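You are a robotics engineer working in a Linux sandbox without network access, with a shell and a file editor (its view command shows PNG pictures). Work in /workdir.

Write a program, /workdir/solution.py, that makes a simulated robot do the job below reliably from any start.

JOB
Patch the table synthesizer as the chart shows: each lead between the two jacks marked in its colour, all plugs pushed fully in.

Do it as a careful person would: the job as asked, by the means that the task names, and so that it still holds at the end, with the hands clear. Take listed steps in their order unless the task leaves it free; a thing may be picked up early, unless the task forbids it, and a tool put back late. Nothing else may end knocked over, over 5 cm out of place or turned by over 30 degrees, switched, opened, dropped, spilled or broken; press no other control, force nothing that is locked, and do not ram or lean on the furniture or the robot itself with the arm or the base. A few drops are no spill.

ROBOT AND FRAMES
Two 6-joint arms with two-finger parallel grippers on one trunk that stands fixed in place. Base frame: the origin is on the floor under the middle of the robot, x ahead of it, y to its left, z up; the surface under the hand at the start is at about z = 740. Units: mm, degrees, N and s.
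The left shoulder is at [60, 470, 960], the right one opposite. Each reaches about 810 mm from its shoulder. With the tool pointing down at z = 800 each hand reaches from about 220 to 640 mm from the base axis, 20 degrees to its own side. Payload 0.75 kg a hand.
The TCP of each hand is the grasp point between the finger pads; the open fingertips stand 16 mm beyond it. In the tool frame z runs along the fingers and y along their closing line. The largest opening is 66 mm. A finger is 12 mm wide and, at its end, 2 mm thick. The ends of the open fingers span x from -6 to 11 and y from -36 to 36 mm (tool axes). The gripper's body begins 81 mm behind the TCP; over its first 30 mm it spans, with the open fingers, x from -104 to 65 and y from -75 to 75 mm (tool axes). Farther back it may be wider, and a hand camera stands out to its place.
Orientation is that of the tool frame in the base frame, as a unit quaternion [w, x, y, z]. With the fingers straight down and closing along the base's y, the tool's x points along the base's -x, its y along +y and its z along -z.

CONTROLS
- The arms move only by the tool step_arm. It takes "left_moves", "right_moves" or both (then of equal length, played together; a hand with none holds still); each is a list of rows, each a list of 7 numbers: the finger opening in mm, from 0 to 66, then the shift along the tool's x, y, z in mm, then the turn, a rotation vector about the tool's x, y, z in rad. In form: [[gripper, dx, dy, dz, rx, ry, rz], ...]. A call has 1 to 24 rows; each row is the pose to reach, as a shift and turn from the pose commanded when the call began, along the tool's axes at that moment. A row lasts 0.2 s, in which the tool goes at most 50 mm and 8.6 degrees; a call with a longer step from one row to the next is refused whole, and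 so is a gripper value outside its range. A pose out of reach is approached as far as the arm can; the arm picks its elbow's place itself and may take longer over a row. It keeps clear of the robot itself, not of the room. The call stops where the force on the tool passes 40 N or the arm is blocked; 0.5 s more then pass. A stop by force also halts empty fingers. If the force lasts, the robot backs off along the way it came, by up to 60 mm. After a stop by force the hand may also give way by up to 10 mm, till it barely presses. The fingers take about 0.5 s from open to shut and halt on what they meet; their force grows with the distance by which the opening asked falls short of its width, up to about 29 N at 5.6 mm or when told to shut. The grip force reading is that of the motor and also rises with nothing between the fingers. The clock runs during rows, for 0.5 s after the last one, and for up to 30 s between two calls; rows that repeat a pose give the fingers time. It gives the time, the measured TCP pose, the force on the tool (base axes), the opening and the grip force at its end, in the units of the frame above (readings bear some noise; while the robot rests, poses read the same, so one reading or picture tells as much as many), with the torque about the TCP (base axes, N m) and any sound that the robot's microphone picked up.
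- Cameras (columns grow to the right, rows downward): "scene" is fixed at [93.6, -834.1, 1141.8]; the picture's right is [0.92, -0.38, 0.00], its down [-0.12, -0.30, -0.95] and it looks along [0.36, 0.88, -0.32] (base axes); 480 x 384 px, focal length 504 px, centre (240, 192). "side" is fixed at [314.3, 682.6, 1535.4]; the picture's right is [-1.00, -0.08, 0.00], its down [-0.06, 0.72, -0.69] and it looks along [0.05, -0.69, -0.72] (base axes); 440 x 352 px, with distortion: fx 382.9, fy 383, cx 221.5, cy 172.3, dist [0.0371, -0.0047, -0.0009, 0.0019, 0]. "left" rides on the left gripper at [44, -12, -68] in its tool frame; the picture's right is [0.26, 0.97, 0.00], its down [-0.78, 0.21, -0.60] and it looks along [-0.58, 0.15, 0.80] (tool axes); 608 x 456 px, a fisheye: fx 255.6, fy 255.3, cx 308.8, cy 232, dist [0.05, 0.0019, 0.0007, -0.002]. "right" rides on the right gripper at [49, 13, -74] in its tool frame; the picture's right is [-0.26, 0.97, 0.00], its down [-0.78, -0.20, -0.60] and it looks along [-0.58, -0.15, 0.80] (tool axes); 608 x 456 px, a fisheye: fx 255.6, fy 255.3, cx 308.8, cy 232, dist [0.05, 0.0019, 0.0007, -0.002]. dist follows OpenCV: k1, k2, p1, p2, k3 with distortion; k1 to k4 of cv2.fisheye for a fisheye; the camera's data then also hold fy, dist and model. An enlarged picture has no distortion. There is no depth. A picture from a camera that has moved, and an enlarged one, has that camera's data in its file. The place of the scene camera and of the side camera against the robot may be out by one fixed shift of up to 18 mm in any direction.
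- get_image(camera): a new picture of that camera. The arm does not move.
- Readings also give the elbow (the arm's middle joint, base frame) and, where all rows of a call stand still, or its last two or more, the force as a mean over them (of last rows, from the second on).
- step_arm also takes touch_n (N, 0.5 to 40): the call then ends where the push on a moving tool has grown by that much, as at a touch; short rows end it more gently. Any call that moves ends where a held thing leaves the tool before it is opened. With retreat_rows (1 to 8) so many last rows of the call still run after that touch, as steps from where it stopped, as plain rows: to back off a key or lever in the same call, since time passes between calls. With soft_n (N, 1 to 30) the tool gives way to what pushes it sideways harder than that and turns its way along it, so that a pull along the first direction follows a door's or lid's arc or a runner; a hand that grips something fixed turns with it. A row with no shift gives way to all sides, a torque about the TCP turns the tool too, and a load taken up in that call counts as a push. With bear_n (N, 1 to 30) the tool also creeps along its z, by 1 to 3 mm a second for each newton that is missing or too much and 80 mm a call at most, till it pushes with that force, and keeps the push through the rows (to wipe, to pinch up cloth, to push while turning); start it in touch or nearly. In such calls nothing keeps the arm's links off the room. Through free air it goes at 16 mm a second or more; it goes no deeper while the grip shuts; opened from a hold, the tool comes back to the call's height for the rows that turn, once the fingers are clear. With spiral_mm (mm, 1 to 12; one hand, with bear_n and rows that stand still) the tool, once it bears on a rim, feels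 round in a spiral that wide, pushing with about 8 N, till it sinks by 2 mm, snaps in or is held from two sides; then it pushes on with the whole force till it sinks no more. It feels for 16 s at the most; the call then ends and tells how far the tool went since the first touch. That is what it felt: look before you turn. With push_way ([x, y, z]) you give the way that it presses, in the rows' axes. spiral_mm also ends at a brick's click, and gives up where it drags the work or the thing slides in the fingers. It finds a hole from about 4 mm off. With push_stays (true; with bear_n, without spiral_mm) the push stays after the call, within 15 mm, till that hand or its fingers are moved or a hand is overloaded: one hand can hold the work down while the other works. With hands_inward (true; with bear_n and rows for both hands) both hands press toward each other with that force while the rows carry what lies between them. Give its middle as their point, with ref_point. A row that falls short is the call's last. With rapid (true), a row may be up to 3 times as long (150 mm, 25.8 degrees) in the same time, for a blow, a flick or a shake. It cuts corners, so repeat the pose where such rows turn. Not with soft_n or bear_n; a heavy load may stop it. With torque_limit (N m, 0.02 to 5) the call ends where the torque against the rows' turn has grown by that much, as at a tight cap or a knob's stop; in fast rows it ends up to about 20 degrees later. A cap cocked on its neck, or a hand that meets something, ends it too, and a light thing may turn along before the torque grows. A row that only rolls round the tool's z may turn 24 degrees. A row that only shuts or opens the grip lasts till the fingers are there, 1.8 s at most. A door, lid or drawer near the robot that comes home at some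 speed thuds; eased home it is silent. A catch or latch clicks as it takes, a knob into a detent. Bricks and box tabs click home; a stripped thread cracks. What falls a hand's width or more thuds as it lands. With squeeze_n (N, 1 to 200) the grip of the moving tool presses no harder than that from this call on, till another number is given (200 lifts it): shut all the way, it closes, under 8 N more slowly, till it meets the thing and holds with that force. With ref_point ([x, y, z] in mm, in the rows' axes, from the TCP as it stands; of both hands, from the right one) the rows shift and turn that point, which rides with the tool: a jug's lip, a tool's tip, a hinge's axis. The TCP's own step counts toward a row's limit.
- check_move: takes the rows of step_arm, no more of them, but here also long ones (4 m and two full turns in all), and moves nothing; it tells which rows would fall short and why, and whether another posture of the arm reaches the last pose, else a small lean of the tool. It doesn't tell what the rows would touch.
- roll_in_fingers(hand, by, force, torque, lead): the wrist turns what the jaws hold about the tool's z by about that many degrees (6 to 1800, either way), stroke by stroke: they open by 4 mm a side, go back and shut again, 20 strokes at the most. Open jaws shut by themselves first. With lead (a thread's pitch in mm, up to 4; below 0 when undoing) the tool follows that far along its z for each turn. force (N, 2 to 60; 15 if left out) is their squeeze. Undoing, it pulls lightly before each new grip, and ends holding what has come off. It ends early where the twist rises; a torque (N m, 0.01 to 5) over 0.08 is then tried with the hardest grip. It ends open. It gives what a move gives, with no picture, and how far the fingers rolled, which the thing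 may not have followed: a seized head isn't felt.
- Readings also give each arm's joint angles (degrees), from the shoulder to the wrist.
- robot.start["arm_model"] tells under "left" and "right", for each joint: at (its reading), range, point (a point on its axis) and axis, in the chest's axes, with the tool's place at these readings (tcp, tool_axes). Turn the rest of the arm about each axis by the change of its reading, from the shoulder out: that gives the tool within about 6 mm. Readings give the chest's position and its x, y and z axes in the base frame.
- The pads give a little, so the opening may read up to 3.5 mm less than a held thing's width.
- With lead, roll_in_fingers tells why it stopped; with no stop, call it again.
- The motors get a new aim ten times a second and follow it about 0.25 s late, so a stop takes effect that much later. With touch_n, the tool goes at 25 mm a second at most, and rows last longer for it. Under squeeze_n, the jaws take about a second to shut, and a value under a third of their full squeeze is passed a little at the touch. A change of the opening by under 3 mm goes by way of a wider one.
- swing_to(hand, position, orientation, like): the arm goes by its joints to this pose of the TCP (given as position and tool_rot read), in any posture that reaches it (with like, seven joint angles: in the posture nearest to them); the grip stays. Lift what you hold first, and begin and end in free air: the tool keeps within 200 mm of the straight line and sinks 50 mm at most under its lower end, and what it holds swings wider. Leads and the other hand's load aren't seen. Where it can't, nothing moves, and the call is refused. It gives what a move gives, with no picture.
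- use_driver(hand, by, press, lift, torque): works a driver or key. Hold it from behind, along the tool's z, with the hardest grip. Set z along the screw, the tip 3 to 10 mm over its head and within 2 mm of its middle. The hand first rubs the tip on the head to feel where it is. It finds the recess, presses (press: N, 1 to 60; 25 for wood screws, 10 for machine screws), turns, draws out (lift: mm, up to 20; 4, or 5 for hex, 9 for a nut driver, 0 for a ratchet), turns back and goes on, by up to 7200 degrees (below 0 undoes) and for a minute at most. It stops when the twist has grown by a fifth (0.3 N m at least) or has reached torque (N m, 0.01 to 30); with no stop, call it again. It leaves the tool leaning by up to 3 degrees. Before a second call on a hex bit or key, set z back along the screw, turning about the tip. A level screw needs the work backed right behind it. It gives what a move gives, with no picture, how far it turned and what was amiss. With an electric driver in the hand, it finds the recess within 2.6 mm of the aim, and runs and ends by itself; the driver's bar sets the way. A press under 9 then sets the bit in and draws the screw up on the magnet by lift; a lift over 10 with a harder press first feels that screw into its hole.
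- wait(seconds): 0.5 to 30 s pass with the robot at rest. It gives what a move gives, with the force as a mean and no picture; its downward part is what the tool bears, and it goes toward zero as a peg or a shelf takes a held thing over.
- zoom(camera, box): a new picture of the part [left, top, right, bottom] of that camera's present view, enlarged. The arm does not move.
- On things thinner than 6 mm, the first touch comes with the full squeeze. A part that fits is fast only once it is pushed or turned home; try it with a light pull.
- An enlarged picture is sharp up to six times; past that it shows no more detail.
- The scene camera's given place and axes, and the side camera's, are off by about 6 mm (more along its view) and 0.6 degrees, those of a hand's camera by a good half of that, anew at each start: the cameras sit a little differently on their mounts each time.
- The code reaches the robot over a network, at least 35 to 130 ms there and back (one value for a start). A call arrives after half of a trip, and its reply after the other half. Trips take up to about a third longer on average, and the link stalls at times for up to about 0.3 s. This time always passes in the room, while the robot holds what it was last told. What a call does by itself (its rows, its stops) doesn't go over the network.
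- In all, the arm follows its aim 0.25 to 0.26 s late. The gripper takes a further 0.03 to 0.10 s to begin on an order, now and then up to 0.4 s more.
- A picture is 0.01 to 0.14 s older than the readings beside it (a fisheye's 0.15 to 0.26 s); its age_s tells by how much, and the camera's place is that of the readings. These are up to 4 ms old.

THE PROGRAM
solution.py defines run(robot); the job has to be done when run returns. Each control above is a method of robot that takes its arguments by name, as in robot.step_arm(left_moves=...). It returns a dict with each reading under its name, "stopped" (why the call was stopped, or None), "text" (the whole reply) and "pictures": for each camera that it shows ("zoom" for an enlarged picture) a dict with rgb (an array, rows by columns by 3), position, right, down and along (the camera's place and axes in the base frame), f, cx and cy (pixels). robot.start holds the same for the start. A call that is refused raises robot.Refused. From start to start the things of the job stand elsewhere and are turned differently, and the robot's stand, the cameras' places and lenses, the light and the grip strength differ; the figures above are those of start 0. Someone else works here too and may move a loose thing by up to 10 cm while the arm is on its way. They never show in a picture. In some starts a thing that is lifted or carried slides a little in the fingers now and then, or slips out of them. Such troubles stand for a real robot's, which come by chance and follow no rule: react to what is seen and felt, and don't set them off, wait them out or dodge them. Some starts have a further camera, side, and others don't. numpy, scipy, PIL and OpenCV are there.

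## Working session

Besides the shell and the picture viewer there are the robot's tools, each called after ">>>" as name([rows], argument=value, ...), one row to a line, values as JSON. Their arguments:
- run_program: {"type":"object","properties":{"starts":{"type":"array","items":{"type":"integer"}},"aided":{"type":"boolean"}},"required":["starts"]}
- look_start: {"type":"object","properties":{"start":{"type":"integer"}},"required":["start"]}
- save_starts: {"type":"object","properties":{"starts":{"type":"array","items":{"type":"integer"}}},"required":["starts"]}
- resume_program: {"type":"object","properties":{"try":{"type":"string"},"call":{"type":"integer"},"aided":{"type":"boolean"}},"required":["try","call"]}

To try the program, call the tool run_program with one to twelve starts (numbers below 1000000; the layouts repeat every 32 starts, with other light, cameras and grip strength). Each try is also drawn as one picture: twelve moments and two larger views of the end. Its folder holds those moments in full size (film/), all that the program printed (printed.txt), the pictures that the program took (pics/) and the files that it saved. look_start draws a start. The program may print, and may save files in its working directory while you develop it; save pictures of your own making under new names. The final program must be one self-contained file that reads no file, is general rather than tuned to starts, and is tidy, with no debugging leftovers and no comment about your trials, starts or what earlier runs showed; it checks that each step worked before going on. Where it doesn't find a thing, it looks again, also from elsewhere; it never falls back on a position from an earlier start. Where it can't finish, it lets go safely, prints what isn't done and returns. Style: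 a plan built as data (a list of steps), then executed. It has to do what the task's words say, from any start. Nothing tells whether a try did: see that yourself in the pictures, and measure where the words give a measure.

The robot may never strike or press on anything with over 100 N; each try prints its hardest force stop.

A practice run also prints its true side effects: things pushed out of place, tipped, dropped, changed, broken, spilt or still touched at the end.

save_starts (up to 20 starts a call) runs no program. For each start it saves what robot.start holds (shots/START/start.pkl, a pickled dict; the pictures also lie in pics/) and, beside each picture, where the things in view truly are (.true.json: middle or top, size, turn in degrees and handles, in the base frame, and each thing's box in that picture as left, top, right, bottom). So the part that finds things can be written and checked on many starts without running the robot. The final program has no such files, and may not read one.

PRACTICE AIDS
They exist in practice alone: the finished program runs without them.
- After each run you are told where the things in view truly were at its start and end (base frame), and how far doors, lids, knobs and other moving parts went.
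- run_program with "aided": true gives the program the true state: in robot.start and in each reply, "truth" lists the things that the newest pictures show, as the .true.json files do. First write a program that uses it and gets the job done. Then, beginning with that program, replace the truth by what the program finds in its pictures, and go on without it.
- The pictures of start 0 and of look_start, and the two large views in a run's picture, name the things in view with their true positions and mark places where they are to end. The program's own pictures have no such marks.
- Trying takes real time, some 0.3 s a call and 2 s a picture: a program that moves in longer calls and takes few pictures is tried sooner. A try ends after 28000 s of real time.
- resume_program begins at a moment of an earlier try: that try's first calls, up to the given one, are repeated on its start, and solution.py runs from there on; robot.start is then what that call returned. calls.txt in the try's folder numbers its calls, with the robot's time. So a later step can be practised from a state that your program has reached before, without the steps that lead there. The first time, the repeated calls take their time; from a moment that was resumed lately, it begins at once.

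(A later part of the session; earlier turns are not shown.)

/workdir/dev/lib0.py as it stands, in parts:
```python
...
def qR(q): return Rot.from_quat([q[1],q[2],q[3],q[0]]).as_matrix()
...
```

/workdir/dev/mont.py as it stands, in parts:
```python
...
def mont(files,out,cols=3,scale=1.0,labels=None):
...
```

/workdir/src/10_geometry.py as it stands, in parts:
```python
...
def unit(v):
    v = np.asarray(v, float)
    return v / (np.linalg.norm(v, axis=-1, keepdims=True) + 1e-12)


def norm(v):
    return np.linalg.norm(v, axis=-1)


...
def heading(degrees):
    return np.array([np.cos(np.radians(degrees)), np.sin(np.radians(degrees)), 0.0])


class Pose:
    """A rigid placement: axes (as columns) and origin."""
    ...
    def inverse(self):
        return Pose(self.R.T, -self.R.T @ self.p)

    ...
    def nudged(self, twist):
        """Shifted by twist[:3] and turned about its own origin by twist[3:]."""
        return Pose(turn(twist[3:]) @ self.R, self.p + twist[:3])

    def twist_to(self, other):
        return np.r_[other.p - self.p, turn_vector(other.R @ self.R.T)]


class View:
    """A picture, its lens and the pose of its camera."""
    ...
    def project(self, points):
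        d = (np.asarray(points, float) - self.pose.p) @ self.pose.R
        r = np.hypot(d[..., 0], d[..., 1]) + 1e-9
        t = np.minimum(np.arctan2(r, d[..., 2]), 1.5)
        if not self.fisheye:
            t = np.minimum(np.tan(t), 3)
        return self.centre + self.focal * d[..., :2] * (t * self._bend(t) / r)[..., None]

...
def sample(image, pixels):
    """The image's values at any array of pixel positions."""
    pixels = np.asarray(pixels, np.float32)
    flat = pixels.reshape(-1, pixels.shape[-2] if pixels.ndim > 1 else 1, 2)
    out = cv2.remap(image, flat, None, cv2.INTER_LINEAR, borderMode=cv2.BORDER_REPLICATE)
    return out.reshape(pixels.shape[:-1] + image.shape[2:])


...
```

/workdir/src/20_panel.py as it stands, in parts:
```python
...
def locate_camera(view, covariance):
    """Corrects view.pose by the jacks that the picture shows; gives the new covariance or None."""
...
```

View /workdir/view/a.png

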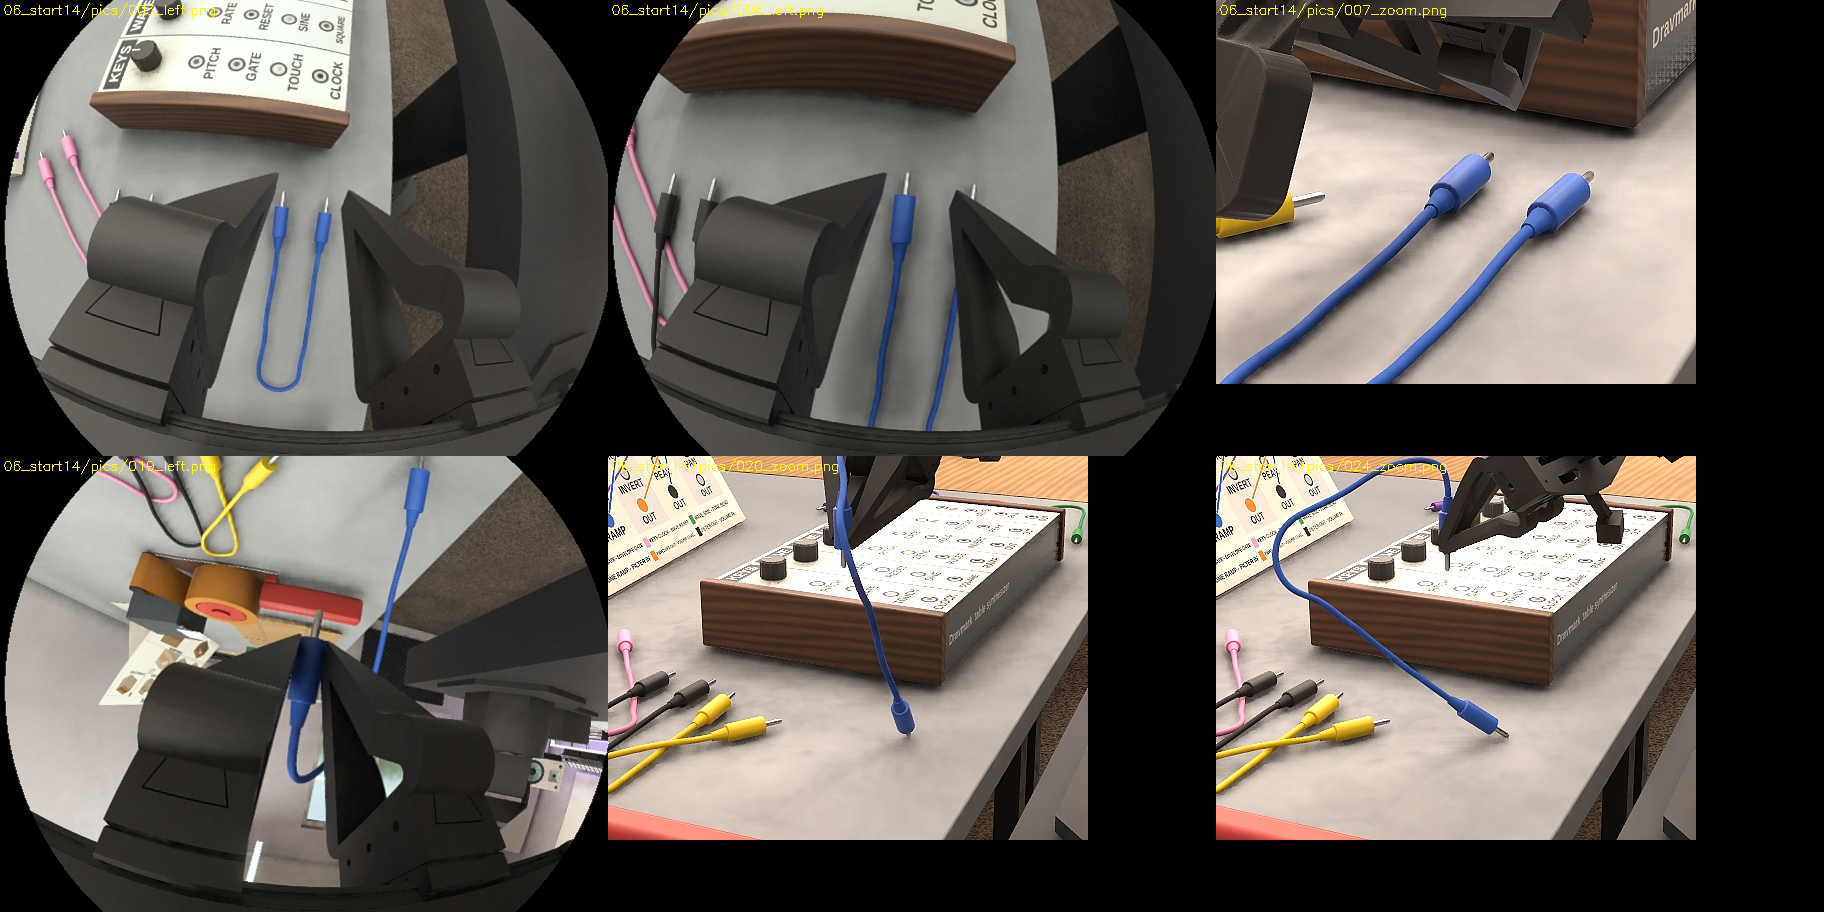

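```bash
cd /workdir && cat dev/cal1.py && python3 - <<'E'
from dev.load import *
ims=[];L=[]
for s in (0,4):
    out,am=pickle.load(open(f'runs/008_start{s}/snaps.pkl','rb'))
    for t,h,p,r,c in out:
        if t=='fing' and (s==0 or h=='left'): ims.append(p['rgb'][...,::-1].copy());L.append(f"{s} {h} {r[h+'_finger_gap']}")
mont(ims,'view/a.png',4,0.7,L)
print(am['left'])
print({k:v for k,v in out[0][2].items() if k!='rgb'})
print(out[0][3])
E
```

```text
from dev.load import *
from dev.kin0 import Kin,qR
from scipy.optimize import least_squares
S={0:(428,0,-3),9:(471,64,5.4),4:(499,11,-3.8),12:(457,-49,11.3)}
D={}
for s in S:
    out,am=pickle.load(open(f'runs/008_start{s}/snaps.pkl','rb'))
    P=Pose(turn([0,0,np.radians(S[s][2])]),[*S[s][:2],795])
    for h in('left','right'):
        K=Kin(am[h],[0,0,960]);L=np.diag(1/np.r_[[.04]*6,[6]*3,[.01]*3]**2);b=np.zeros(12);D[s,h]=[]
        for tag,hh,p,r,cmd in out:
            if hh!=h or tag!='cal':continue
            v=View(p);q=np.radians(r[h+'_joint angles']);_,_,_,Pj,A=K.fk(q)
            J=np.vstack([np.cross(A,v.told.p-Pj).T,A.T])[:,[0,1,3,4,5,6]];Z=np.zeros((3,3))
            J=np.c_[J,np.block([[v.told.R,Z],[Z,v.told.R]])]
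            C=np.linalg.inv(L);pred=v.told.nudged(J@C@b);v.pose=P.inverse()@pred
            cov=J@C@J.T+np.diag([5,5,5,.015,.015,.015])**2
            t=time.time();c=locate_camera(v,cov);t=time.time()-t
            if c is None: print(s,h,'fail');continue
            e=v.told.twist_to(P@v.pose);W=np.diag(1/np.array([4,4,4,.012,.012,.012])**2);L+=J.T@W@J;b+=J.T@W@e
            inn=pred.twist_to(P@v.pose)
            if s==0 and h=='right':print(s,h,len(v.free_jacks),'%.1f t%.2f'%(v.misfit,t),e[:3],np.degrees(e[3:]),'inn',inn[:3],np.degrees(inn[3:]),np.sqrt(np.diag(c)[:3]))
            D[s,h].append((q,(v.told.R,v.told.p),(v.pose.R,v.pose.p),c,r,cmd))
pickle.dump(D,open('dev/cal.pkl','wb'))
{'at': [53.28, 23.67, 0.0, 63.09, 0.09, 93.87, 53.23], 'range': [[-175.0, 175.0], [-104.0, 70.0], [0.0, 0.0], [2.0, 178.0], [-175.0, 175.0], [-105.0, 126.0], [-175.0, 175.0]], 'point': [[60.0, 470.0, -48.1], [60.0, 470.0, 0.0], [60.0, 470.0, 0.0], [164.6, 329.7, 250.9], [284.0, 169.7, 262.2], [343.7, 89.7, 267.8], [342.9, 90.5, 163.1]], 'axis': [[0.0, 0.0, -1.0], [0.8016, 0.5979, 0.0], [0.0, 0.0, 0.0], [0.8016, 0.5979, 0.0], [-0.5969, 0.8003, -0.0565], [0.8016, 0.5978, -0.0015], [0.0079, -0.008, 0.9999]], 'slides': [False, False, False, False, False, False, False], 'tcp': [342.2, 91.3, 68.1], 'tool_axes': [[-1.0, 0.0002, 0.0071], [0.0003, 1.0, 0.008], [-0.0071, 0.008, -0.9999]]}
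{'position': array([ 362.7,   42.8, 1101.8]), 'right': array([-0.26,  0.97, -0.  ]), 'down': array([0.78, 0.21, 0.6 ]), 'along': array([ 0.58,  0.15, -0.8 ]), 'f': 255.6, 'cx': 308.8, 'cy': 232.0, 'fy': 255.3, 'dist': array([ 0.05,  0.  ,  0.  , -0.  ]), 'model': 'fisheye', 'age_s': 0.191}
{'stopped': None, 'text': "clock: 3.1\nleft_position: [412.1, 55.9, 1028.2]\nleft_tool_rot: [0.0, 0.0, 1.0, -0.002]\nleft_wrist_force: [-1.4, 2.7, 0.1]\nleft_ft_torque: [-0.04, -0.06, 0.03]\nleft_finger_gap: 66.0\nleft_finger_force: 0.0\nleft_joint angles: [49.6, 51.4, 0.0, 13.5, 0.2, 115.0, 49.6]\nleft_elbow: [236.1, 263.0, 1100.8]\nleft hand out of reach, approached as far as the arm can: row 3 (row 3: the arm is stretched; short by 27.0 mm and 0.0 degrees)\nright_position: [329.7, -376.8, 997.8]\nright_tool_rot: [-0.003, 0.0, 1.0, 0.002]\nright_wrist_force: [3.2, 1.8, -0.7]\nright_ft_torque: [-0.01, -0.06, -0.01]\nright_finger_gap: 66.0\nright_finger_force: 0.1\nright_joint angles: [18.9, -12.3, 0.0, 115.5, 0.3, 77.1, 18.8]\nright_elbow: [53.9, -472.2, 1266.1]\nleft joints allow a turn about the tool's z of: [220.0, -120.0]\nchest position: [0.1, -0.2, 960.0]\nchest axes: [[1.0, 0.0, 0.0], [0.0, 1.0, 0.0], [0.0, 0.0, 1.0]]", 'clock': 3.1, 'left_position': [412.1, 55.9, 1028.2], 'left_tool_rot': [0.0, 0.0, 1.0, -0.002], 'left_wrist_force': [-1.4, 2.7, 0.1], 'left_ft_torque': [-0.04, -0.06, 0.03], 'left_finger_gap': 66.0, 'left_finger_force': 0.0, 'left_joint angles': [49.6, 51.4, 0.0, 13.5, 0.2, 115.0, 49.6], 'left_elbow': [236.1, 263.0, 1100.8], 'left hand out of reach, approached as far as the arm can': 'row 3 (row 3: the arm is stretched; short by 27.0 mm and 0.0 degrees)', 'right_position': [329.7, -376.8, 997.8], 'right_tool_rot': [-0.003, 0.0, 1.0, 0.002], 'right_wrist_force':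 [3.2, 1.8, -0.7], 'right_ft_torque': [-0.01, -0.06, -0.01], 'right_finger_gap': 66.0, 'right_finger_force': 0.1, 'right_joint angles': [18.9, -12.3, 0.0, 115.5, 0.3, 77.1, 18.8], 'right_elbow': [53.9, -472.2, 1266.1], "left joints allow a turn about the tool's z of": [220.0, -120.0], 'chest position': [0.1, -0.2, 960.0], 'chest axes': [[1.0, 0.0, 0.0], [0.0, 1.0, 0.0], [0.0, 0.0, 1.0]]}
```

View /workdir/view/a.png

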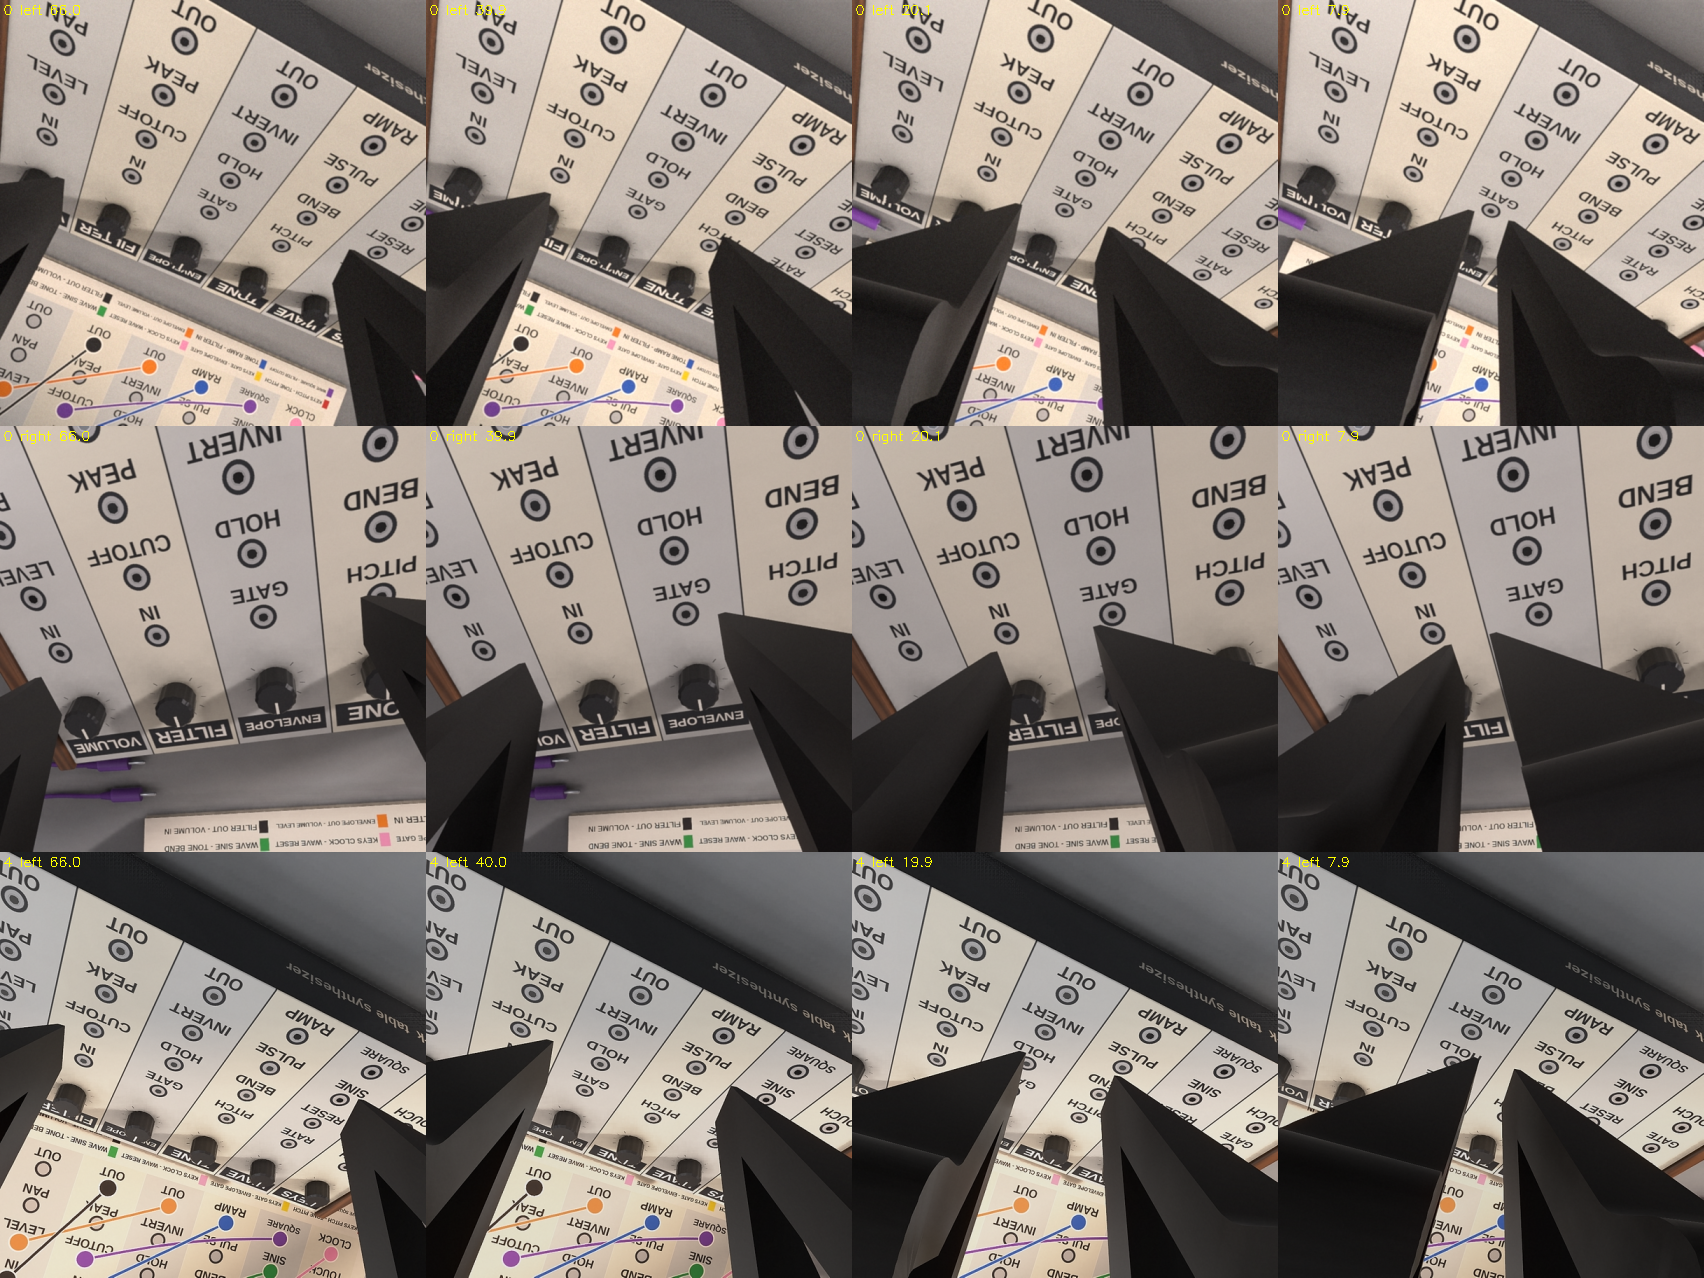

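```bash
cd /workdir && python3 - <<'E'
from dev.load import *
from dev.kin0 import Kin,qR
np.set_printoptions(precision=4)
for s in (0,7,20):
  st=pickle.load(open(f'shots/{s}/start.pkl','rb'));am=st['arm_model']
  print(st['chest position'],st['chest axes'])
  for h in('left','right'):
    K=Kin(am[h],[0,0,960]);p,R,J,P,A=K.fk(np.zeros(7))
    if s==0 and h=='left':print(p,R,P,A,sep='\n')
    else: print(p,P[3],P[5],R.ravel())
print(st['pictures']['left']['right'],st['pictures']['left']['position'])
print([pickle.load(open(f'shots/{s}/start.pkl','rb'))['chest position'][2] for s in range(32)])
print([pickle.load(open(f'shots/{s}/start.pkl','rb'))['arm_model']['left']['point'][1] for s in range(32)])
for s in range(0,32,3):
  st=pickle.load(open(f'shots/{s}/start.pkl','rb'))
  print(s,[(st[h+'_position'],(qR(st[h+'_tool_rot']).T@(st['pictures'][h]['position']-st[h+'_position'])).round(0),(qR(st[h+'_tool_rot']).T@st['pictures'][h]['along']).round(2),st['pictures'][h]['f']) for h in('left','right')])
E
```

```text
[0.2, -0.2, 960.1] [[1.0, 0.0, 0.0], [0.0, 1.0, 0.0], [0.0, 0.0, 1.0]]
[ 119.5454  470.0254 1759.6482]
[[ 1.      0.0009 -0.0007]
 [-0.0008  1.     -0.    ]
 [ 0.0007  0.      1.    ]]
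[[  60.      470.      912.    ]
 [  60.      470.      960.    ]
 [  60.      470.      960.    ]
 [ 119.6089  469.9606 1259.9634]
 [ 119.5939  469.981  1459.9201]
 [ 119.6349  470.0312 1559.9308]
 [ 119.6474  470.0232 1664.6404]]
[[ 0.      0.     -1.    ]
 [ 0.0001  1.      0.    ]
 [ 0.      0.      0.    ]
 [ 0.0001  1.     -0.    ]
 [-0.0001 -0.0001 -1.    ]
 [ 0.      1.      0.    ]
 [-0.0001  0.     -1.    ]]
[ 119.461  -470.0375 1759.8059] [ 119.5689 -470.0259 1260.0189] [ 119.5452 -469.9951 1559.9972] [ 1.     -0.0008 -0.0008  0.0008  1.      0.      0.0008  0.      1.    ]
[0.0, -0.1, 960.1] [[1.0, 0.0004, 0.0], [-0.0004, 1.0, 0.0], [0.0, 0.0, 1.0]]
[ 119.3823  469.9558 1759.8247] [ 119.5507  469.9785 1260.011 ] [ 119.4924  469.9742 1560.0094] [ 1.      0.0009 -0.0009 -0.001   1.     -0.0001  0.0009  0.0001  1.    ]
[ 119.4058 -470.0079 1759.6634] [ 119.5539 -469.9551 1259.9825] [ 119.5279 -470.0349 1559.9523] [ 1.     -0.0007 -0.0009  0.0007  1.      0.0002  0.0009 -0.0002  1.    ]
[-0.0, -0.0, 960.0] [[1.0, 0.0, 0.0], [0.0, 1.0, 0.0], [0.0, 0.0, 1.0]]
[ 119.53    469.98   1759.7264] [ 119.5758  469.9459 1260.0106] [ 119.6131  469.9877 1560.0044] [ 1.      0.0008 -0.0008 -0.0008  1.      0.0001  0.0008 -0.0001  1.    ]
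[ 119.4585 -470.0223 1759.6373] [ 119.57   -470.0071 1259.9615] [ 119.5487 -470.0137 1559.9274] [ 1.     -0.001  -0.0007  0.0009  1.     -0.      0.0007  0.      1.    ]
[-0.2535  0.9673  0.0142] [ 306.4  -10.5 1046.4]
[960.1, 960.0, 960.0, 960.0, 960.0, 960.0, 960.1, 960.1, 960.0, 960.0, 960.2, 960.0, 960.0, 960.2, 960.1, 960.0, 959.8, 959.8, 960.0, 960.0, 960.0, 960.2, 960.2, 960.1, 960.2, 960.0, 960.0, 960.0, 959.8, 960.0, 959.9, 960.0]
[[60.0, 470.0, 0.0], [60.0, 470.0, 0.0], [60.0, 470.0, 0.0], [60.0, 470.0, 0.0], [60.0, 470.0, 0.0], [60.0, 470.0, 0.0], [60.0, 470.0, 0.0], [60.0, 470.0, 0.0], [60.0, 470.0, 0.0], [60.0, 470.0, 0.0], [60.0, 470.0, 0.0], [60.0, 470.0, 0.0], [60.0, 470.0, 0.0], [60.0, 470.0, 0.0], [60.0, 470.0, 0.0], [60.0, 470.0, 0.0], [60.0, 470.0, 0.0], [60.0, 470.0, 0.0], [60.0, 470.0, 0.0], [60.0, 470.0, 0.0], [60.0, 470.0, 0.0], [60.0, 470.0, 0.0], [60.0, 470.0, 0.0], [60.0, 470.0, 0.0], [60.0, 470.0, 0.0], [60.0, 470.0, 0.0], [60.0, 470.0, 0.0], [60.0, 470.0, 0.0], [60.0, 470.0, 0.0], [60.0, 470.0, 0.0], [60.0, 470.0, 0.0], [60.0, 470.0, 0.0]]
0 [([340.8, 96.9, 1000.7], array([ 45., -11., -67.]), array([-0.58,  0.15,  0.8 ]), 255.6), ([306.5, -178.1, 1083.8], array([ 49.,  13., -74.]), array([-0.58, -0.15,  0.8 ]), 255.6)]
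3 [([283.1, 65.6, 1047.7], array([ 48., -13., -73.]), array([-0.58,  0.15,  0.8 ]), 255.6), ([458.2, -327.7, 1005.4], array([ 48.,  13., -74.]), array([-0.58, -0.15,  0.8 ]), 255.6)]
6 [([270.2, 106.4, 1066.0], array([ 49., -12., -73.]), array([-0.58,  0.15,  0.8 ]), 255.6), ([357.7, -215.9, 1026.3], array([ 49.,  13., -74.]), array([-0.58, -0.15,  0.8 ]), 255.6)]
9 [([379.7, 175.3, 1004.5], array([ 49., -12., -73.]), array([-0.58,  0.15,  0.8 ]), 255.6), ([330.7, -126.6, 1007.9], array([ 49.,  13., -74.]), array([-0.58, -0.15,  0.8 ]), 255.6)]
12 [([351.3, 44.6, 1025.6], array([ 49., -12., -73.]), array([-0.58,  0.15,  0.8 ]), 255.6), ([391.6, -288.5, 1077.3], array([ 49.,  13., -74.]), array([-0.58, -0.15,  0.8 ]), 255.6)]
15 [([332.7, 122.4, 1009.2], array([ 49., -13., -73.]), array([-0.58,  0.15,  0.8 ]), 255.6), ([309.6, -172.3, 1101.6], array([ 49.,  12., -74.]), array([-0.58, -0.16,  0.8 ]), 255.6)]
18 [([337.5, 107.7, 1044.2], array([ 48., -14., -73.]), array([-0.58,  0.15,  0.8 ]), 255.6), ([302.4, -183.7, 1088.7], array([ 48.,  13., -74.]), array([-0.58, -0.15,  0.8 ]), 255.6)]
21 [([282.1, 70.2, 1054.6], array([ 48., -13., -74.]), array([-0.58,  0.15,  0.8 ]), 255.6), ([371.8, -191.4, 1002.9], array([ 48.,  13., -74.]), array([-0.58, -0.15,  0.8 ]), 255.6)]
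24 [([343.3, 84.9, 1029.4], array([ 49., -13., -74.]), array([-0.58,  0.15,  0.8 ]), 255.6), ([334.5, -251.2, 1091.5], array([ 49.,  12., -74.]), array([-0.58, -0.15,  0.8 ]), 255.6)]
27 [([353.1, 29.5, 1003.7], array([ 50., -13., -73.]), array([-0.58,  0.15,  0.8 ]), 255.6), ([344.4, -237.2, 1049.1], array([ 49.,  12., -74.]), array([-0.58, -0.15,  0.8 ]), 255.6)]
30 [([344.1, 82.4, 1001.4], array([ 48., -12., -73.]), array([-0.58,  0.15,  0.8 ]), 255.6), ([310.2, -170.3, 1066.9], array([ 49.,  13., -74.]), array([-0.58, -0.15,  0.8 ]), 255.6)]
```

```bash
cd /workdir && python3 - <<'E'
from dev.load import *
ims=[];L=[]
for s in (0,4,9,16,30,31):
    out=pickle.load(open(f'runs/007_start{s}/snaps.pkl','rb'))
    for t,h,p,r,c in out:
        if t=='leads': ims.append(p['rgb'][:300,:,::-1].copy());L.append(f"{s} {h}")
print(len(ims))
mont(ims[:12] if len(ims)<=12 else ims[::len(ims)//12][:12],'view/a.png',3,1,L if len(ims)<=12 else L[::len(ims)//12])
E
```

```text
Traceback (most recent call last):
  File "<stdin>", line 5, in <module>
ValueError: too many values to unpack (expected 5)
```

View /workdir/view/a.png

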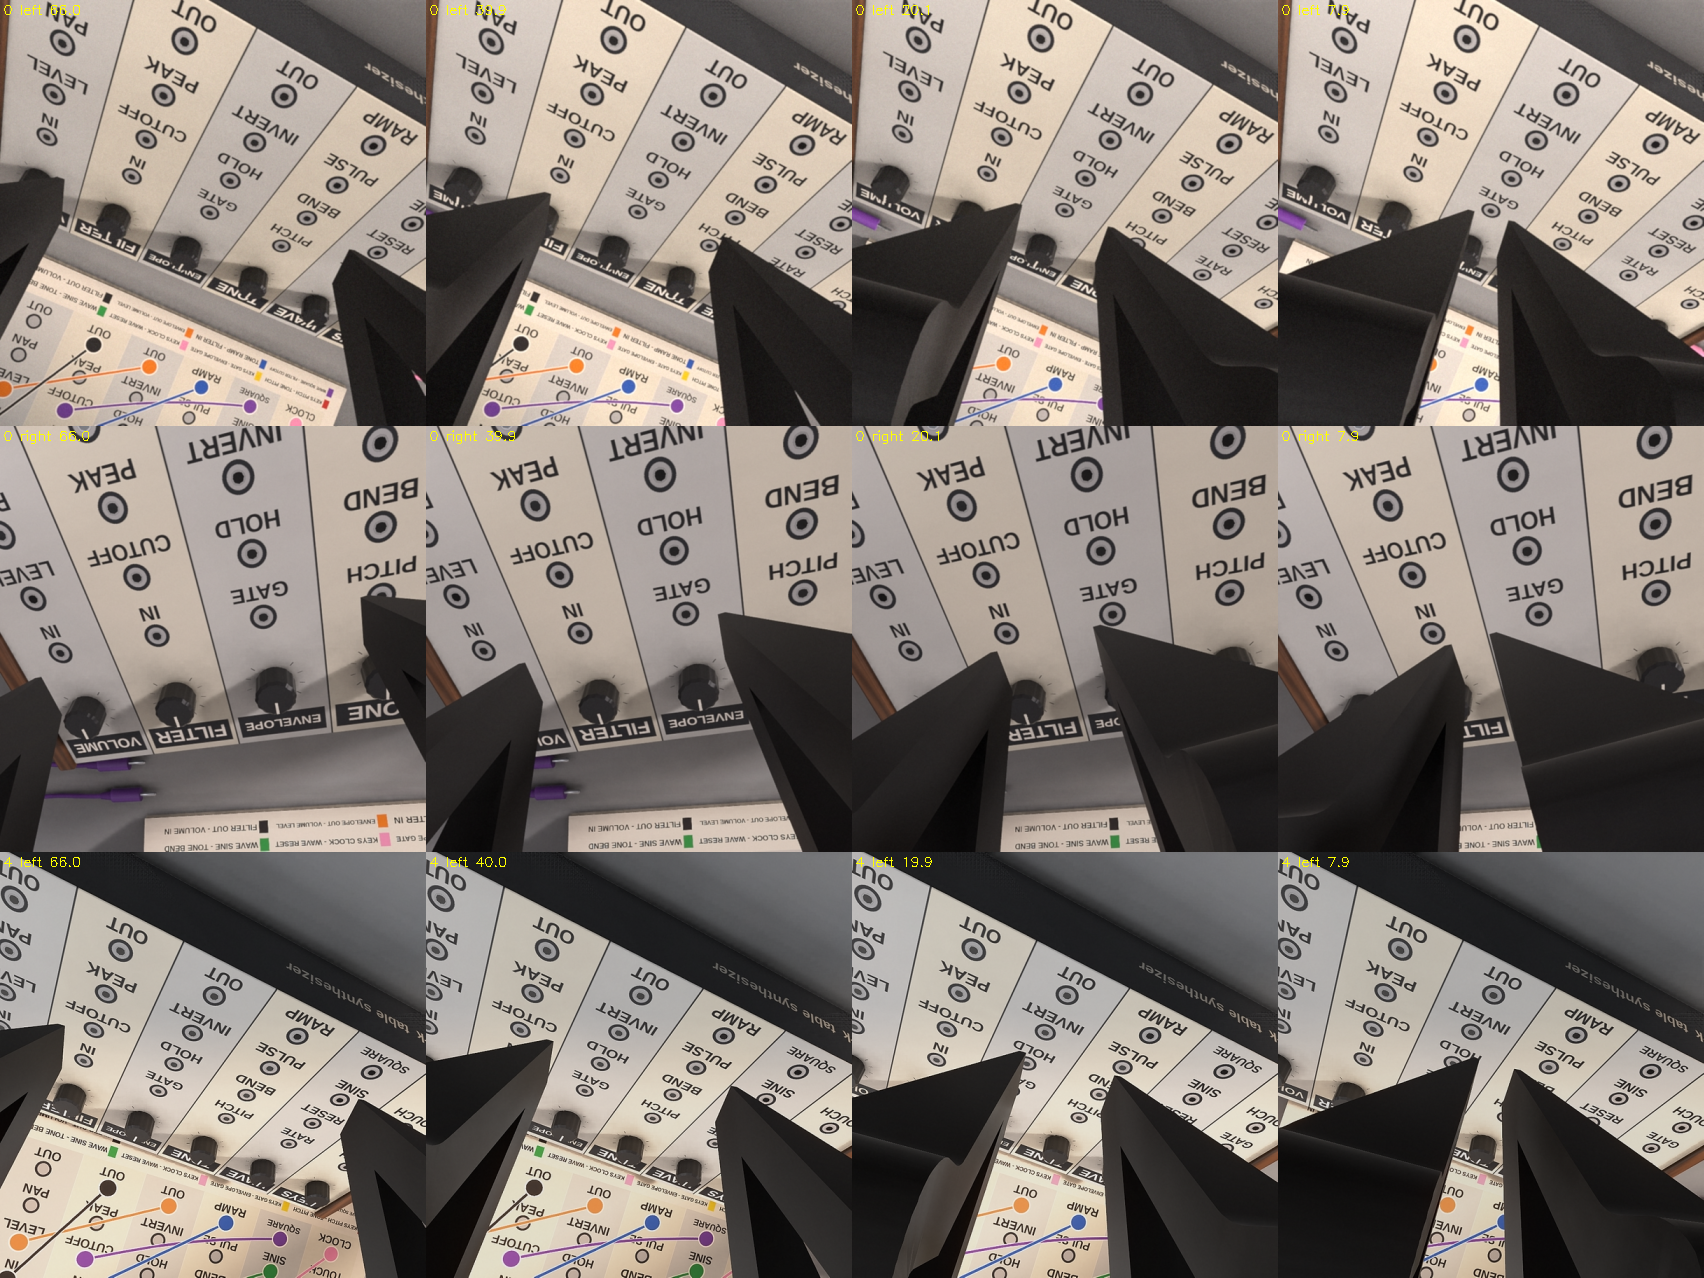

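```bash
cd /workdir && python3 - <<'E'
from dev.load import *
ims=[];L=[]
for s in (0,4,9,16,30,31):
    out=pickle.load(open(f'runs/007_start{s}/snaps.pkl','rb'))[0]
    for t,h,p,r,c in out:
        if t=='leads': ims.append(p['rgb'][:260,:,::-1].copy());L.append(f"{s} {h}")
print(len(ims))
mont(ims[:12] if len(ims)<=12 else ims[::len(ims)//12][:12],'view/a.png',3,1,L if len(ims)<=12 else L[::len(ims)//12])
E
```

```text
12
```

View /workdir/view/a.png

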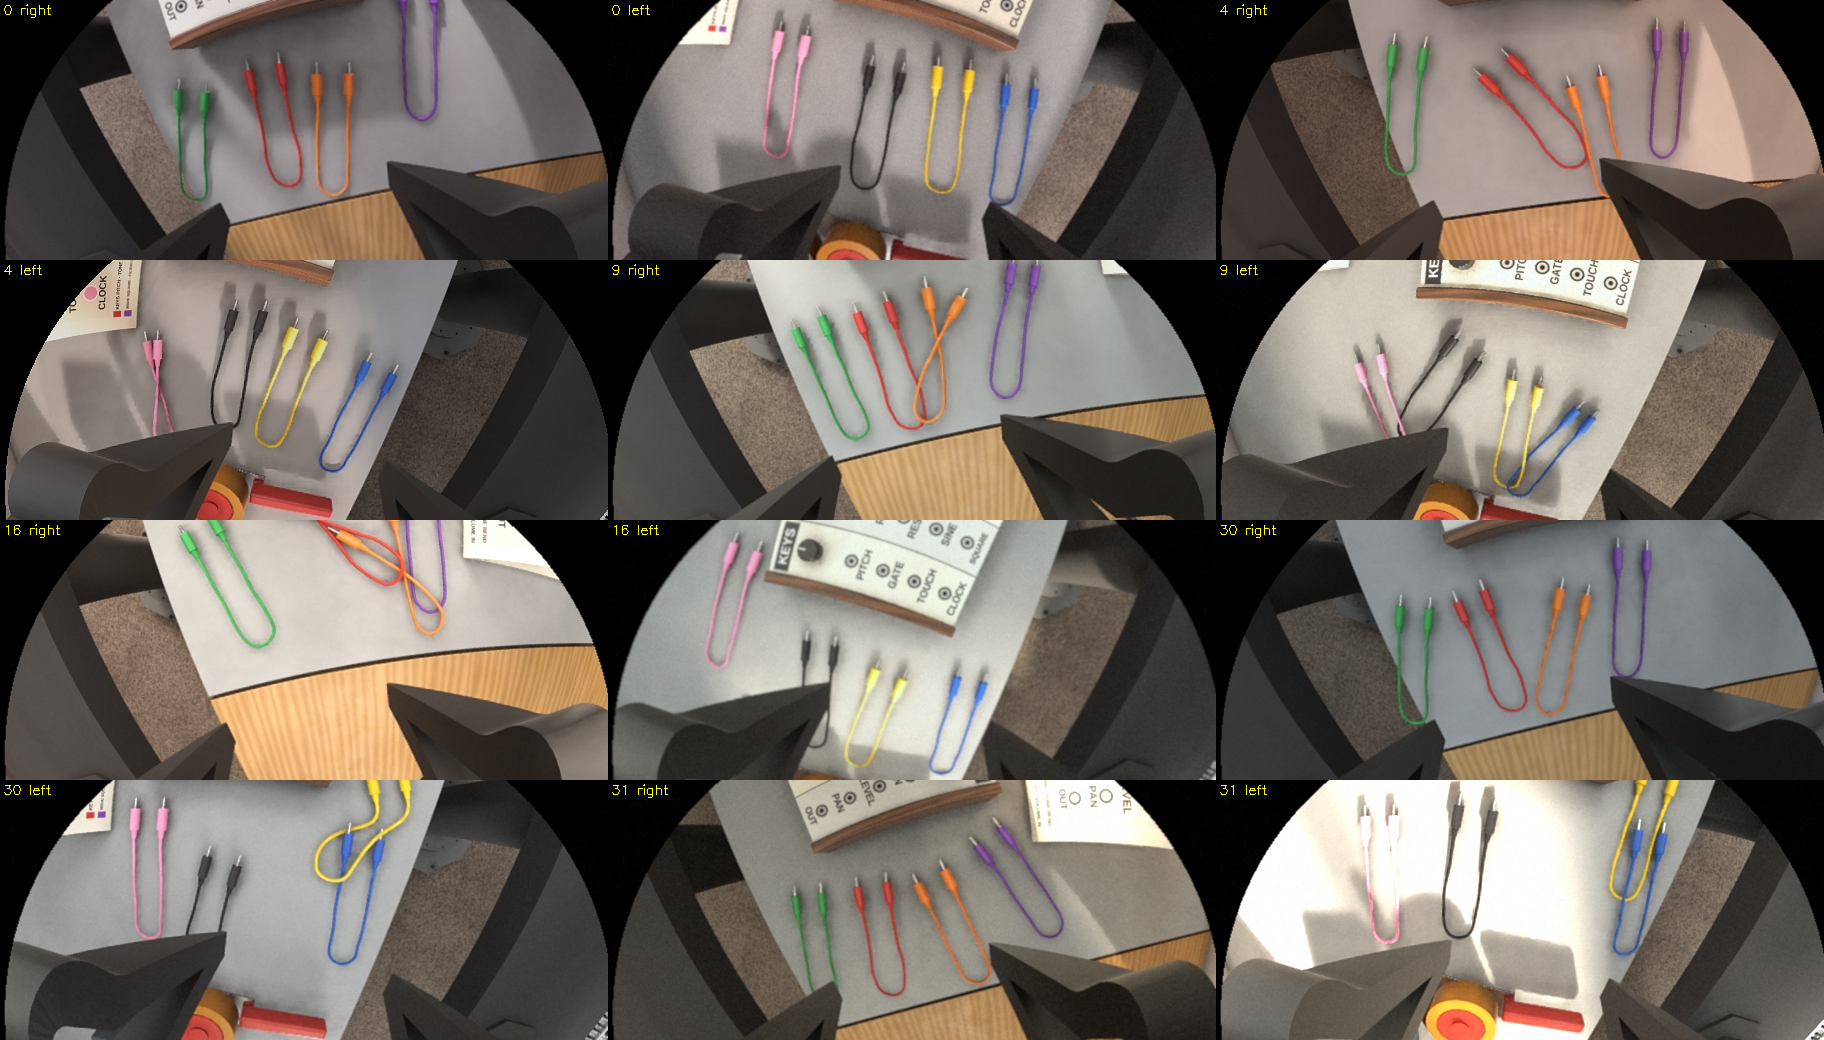

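```bash
cd /workdir && cat > src/15_outline.py <<'E'
def slopes_of(function, values, steps):
    """How the function's outputs change with each of the values."""
    base = function(values)
    return np.column_stack([(function(values + step) - base) / step.sum() for step in np.diag(steps)])


def outward(pixels):
    """Points and unit normals of an outline that is given as pairs: a point and one just outside."""
    return pixels[..., 0, :], unit(pixels[..., 1, :] - pixels[..., 0, :])


def find_edges(field, pixels, normals, reach, width):
    """How far along each normal the field drops most, and by how much. NaN in the field is unseen."""
    step = np.maximum(width / 3, reach / 12)[:, None]
    places = np.arange(-15, 16)
    profile = sample(field, pixels[:, None] + normals[:, None] * (step * places)[..., None])
    drop = np.nan_to_num(profile[:, :-6] + profile[:, 1:-5] + profile[:, 2:-4]
                         - profile[:, 4:-2] - profile[:, 5:-1] - profile[:, 6:]) / 3
    offsets = step * places[3:-3]
    rows = np.arange(len(pixels))
    best = 1 + np.argmax((drop * np.exp(-0.7 * (offsets / reach[:, None]) ** 2))[:, 1:-1], 1)
    before, top, after = drop[rows, best - 1], drop[rows, best], drop[rows, best + 1]
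    vertex = np.clip(0.5 * (after - before) / np.maximum(2 * top - before - after, 1e-4), -1, 1)
    return offsets[rows, best] + vertex * step[:, 0], np.maximum(top, 0)


E
cat > src/40_arm.py <<'E'
# ---------------------------------------------------------------- the arms

JOINTS = [0, 1, 3, 4, 5, 6]


def about_y(angle):
    c, s = np.cos(angle), np.sin(angle)
    return np.array([[c, 0, s], [0, 1, 0], [-s, 0, c]])


def about_z(angle):
    c, s = np.cos(angle), np.sin(angle)
    return np.array([[c, -s, 0], [s, c, 0], [0, 0, 1]])


class Linkage:
    """One arm's kinematics in the base frame."""

    def __init__(self, model, chest):
        points = np.array(model["point"])
        upper = points[3] - points[1]
        self.shoulder = np.round(chest) + points[1]
        self.lengths = norm(np.array([upper, points[5] - points[3], model["tcp"] - points[5]]))
        self.crook = np.arctan2(upper @ heading(-model["at"][0]), upper[2]) - np.radians(model["at"][1])
        self.limits = np.radians(model["range"])[JOINTS]

    def tool(self, q):
        waist = about_z(-q[0])
        forearm = waist @ about_y(q[1] + q[2])
        axes = forearm @ about_z(-q[3]) @ about_y(q[4]) @ about_z(-q[5])
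        links = [waist @ about_y(q[1] + self.crook)[:, 2], forearm[:, 2], axes[:, 2]]
        return Pose(axes, self.shoulder + self.lengths @ links)

    def joints(self, tool):
        upper, fore, hand = self.lengths
        wrist = tool.p - hand * tool.R[:, 2] - self.shoulder
        bend = np.arccos(np.clip((wrist @ wrist - upper ** 2 - fore ** 2) / (2 * upper * fore), -1, 1))
        lean = np.arctan2(np.hypot(*wrist[:2]), wrist[2]) - np.arctan2(fore * np.sin(bend), upper + fore * np.cos(bend))
        waist = np.arctan2(wrist[1], wrist[0])
        m = (about_z(waist) @ about_y(lean + bend)).T @ tool.R
        return np.array([-waist, lean - self.crook, bend + self.crook, -np.arctan2(m[1, 2], m[0, 2]),
                         np.arccos(np.clip(m[2, 2], -1, 1)), -np.arctan2(m[2, 1], -m[2, 0])])


class Calibration:
    """A Kalman filter over the panel's pose and each arm's joint offsets and camera mount."""

    ARM_SPREAD = np.repeat([0.04, 4, 0.008], [6, 3, 3])

    def __init__(self):
        self.state = np.zeros(28)
        self.spread = np.r_[60, 60, 2, 0.2, self.ARM_SPREAD, self.ARM_SPREAD]
        self.covariance = np.diag(self.spread ** 2)

    @staticmethod
    def panel(state):
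        return Pose(about_z(state[3]), state[:3])

    def expect(self, measure, noise):
        """The slopes and the covariance of something that depends on the state."""
        slopes = slopes_of(measure, self.state, self.spread * 1e-3)
        covariance = slopes @ self.covariance @ slopes.T
        return slopes, covariance + np.diag(np.square(noise) + 0.005 * np.diag(covariance))

    def learn(self, slopes, before, change, after):
        """Takes in that the thing expected turned out changed by so much, with this covariance."""
        gain = self.covariance @ slopes.T @ np.linalg.inv(before)
        self.state = self.state + gain @ change
        self.covariance = self.covariance - gain @ (before - after) @ gain.T


E
cat > dev/fing.py <<'E'
from dev.load import *
from dev.kin0 import qR
S={0:(428,0,-3),9:(471,64,5.4),4:(499,11,-3.8),12:(457,-49,11.3)}
F=[]
for s in S:
    out,am=pickle.load(open(f'runs/008_start{s}/snaps.pkl','rb'))
    cal=Calibration();cal.state[:4]=S[s][0]+20,S[s][1]-20,795,0
    cal.covariance[:2,:2]/=9
    M={}
    for k,h in enumerate(('left','right')):
        K=Linkage(am[h],[0,0,960]);res=[]
        for tag,hh,p,r,cmd in out:
            if hh!=h or tag!='cal':continue
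            read=Pose(qR(r[h+'_tool_rot']),r[h+'_position']);q=K.joints(read)
            assert abs(np.degrees(q)-np.array(r[h+'_joint angles'])[JOINTS]).max()<1 or q[2]<.5,(np.degrees(q),r[h+'_joint angles'])
            if q[2]<.45: continue
            v=View(p);mount=M.setdefault(h,read.inverse()@v.told)
            cam=lambda x:cal.panel(x).inverse()@K.tool(q+x[4+12*k:10+12*k])@mount.nudged(x[10+12*k:16+12*k])
            pred=v.pose=cam(cal.state);t=time.time()
            J,C=cal.expect(lambda x:pred.twist_to(cam(x)),np.repeat([.8,.003],3));t=time.time()-t
            c=locate_camera(v,C)
            if c is None: print('fail',s,h);continue
            e=pred.twist_to(v.pose);cal.learn(J,C,e,c);res.append(e)
        print(s,h,np.sqrt((np.array(res[5:])**2).mean(0))*[1,1,1,57,57,57],norm(np.array(res)[:8,:3]),'mount',M[h].p,cal.state[10+12*k:13+12*k],np.sqrt(np.diag(cal.covariance))[10+12*k:13+12*k],'%.3f'%t)
    print(cal.state[:4])
    for tag,h,p,r,cmd in out:
        k=h=='right'
        if tag=='fing': m=M[h].nudged(cal.state[10+12*k:16+12*k]);F.append((s,h,r[h+'_finger_gap'],p,m.R,m.p))
pickle.dump(F,open('dev/fing.pkl','wb'))
ims=[]
for s,h,g,p,R,o in F:
    if abs(g-40)>1: continue
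    v=View(p,Pose(R,o));im=(255*(p['rgb'][...,::-1]/255)**.6).astype(np.uint8).copy()
    L=np.array([[-13.6,13,-9],[-3,2,16],[-3,0,16],[7,0,16],[13.7,0,-9]])
    for sg in(1,-1):
        u=v.project((L+[0,g/2,0])*[1,sg,1]);cv2.polylines(im,[np.int32(u*16)],False,(0,255,0),1,cv2.LINE_AA,4)
    ims.append(im[200:])
mont(ims,'view/a.png',3,1)
E
python3 -m dev.fing
```

```text
fail 0 left
0 left [0.57 0.31 0.28 0.11 0.1  0.11] [31.15  7.93  6.92  2.62  0.77  1.51  1.02  0.29] mount [ 44.95 -11.21 -67.76] [  8.55  -1.49 -12.52] [0.36 0.5  0.81] 0.003Traceback (most recent call last):
  File "<frozen runpy>", line 203, in _run_module_as_main
  File "<frozen runpy>", line 88, in _run_code
  File "/workdir/dev/fing.py", line 15, in <module>
    assert abs(np.degrees(q)-np.array(r[h+'_joint angles'])[JOINTS]).max()<1 or q[2]<.5,(np.degrees(q),r[h+'_joint angles'])
           ^^^^^^^^^^^^^^^^^^^^^^^^^^^^^^^^^^^^^^^^^^^^^^^^^^^^^^^^^^^^^^^^^^^^^^^^^^^^
AssertionError: (array([-37.66,  38.75,  62.99, -11.39,  71.4 , -39.28]), [37.7, 19.7, 0.0, 82.1, 11.4, 71.4, 39.2])
```

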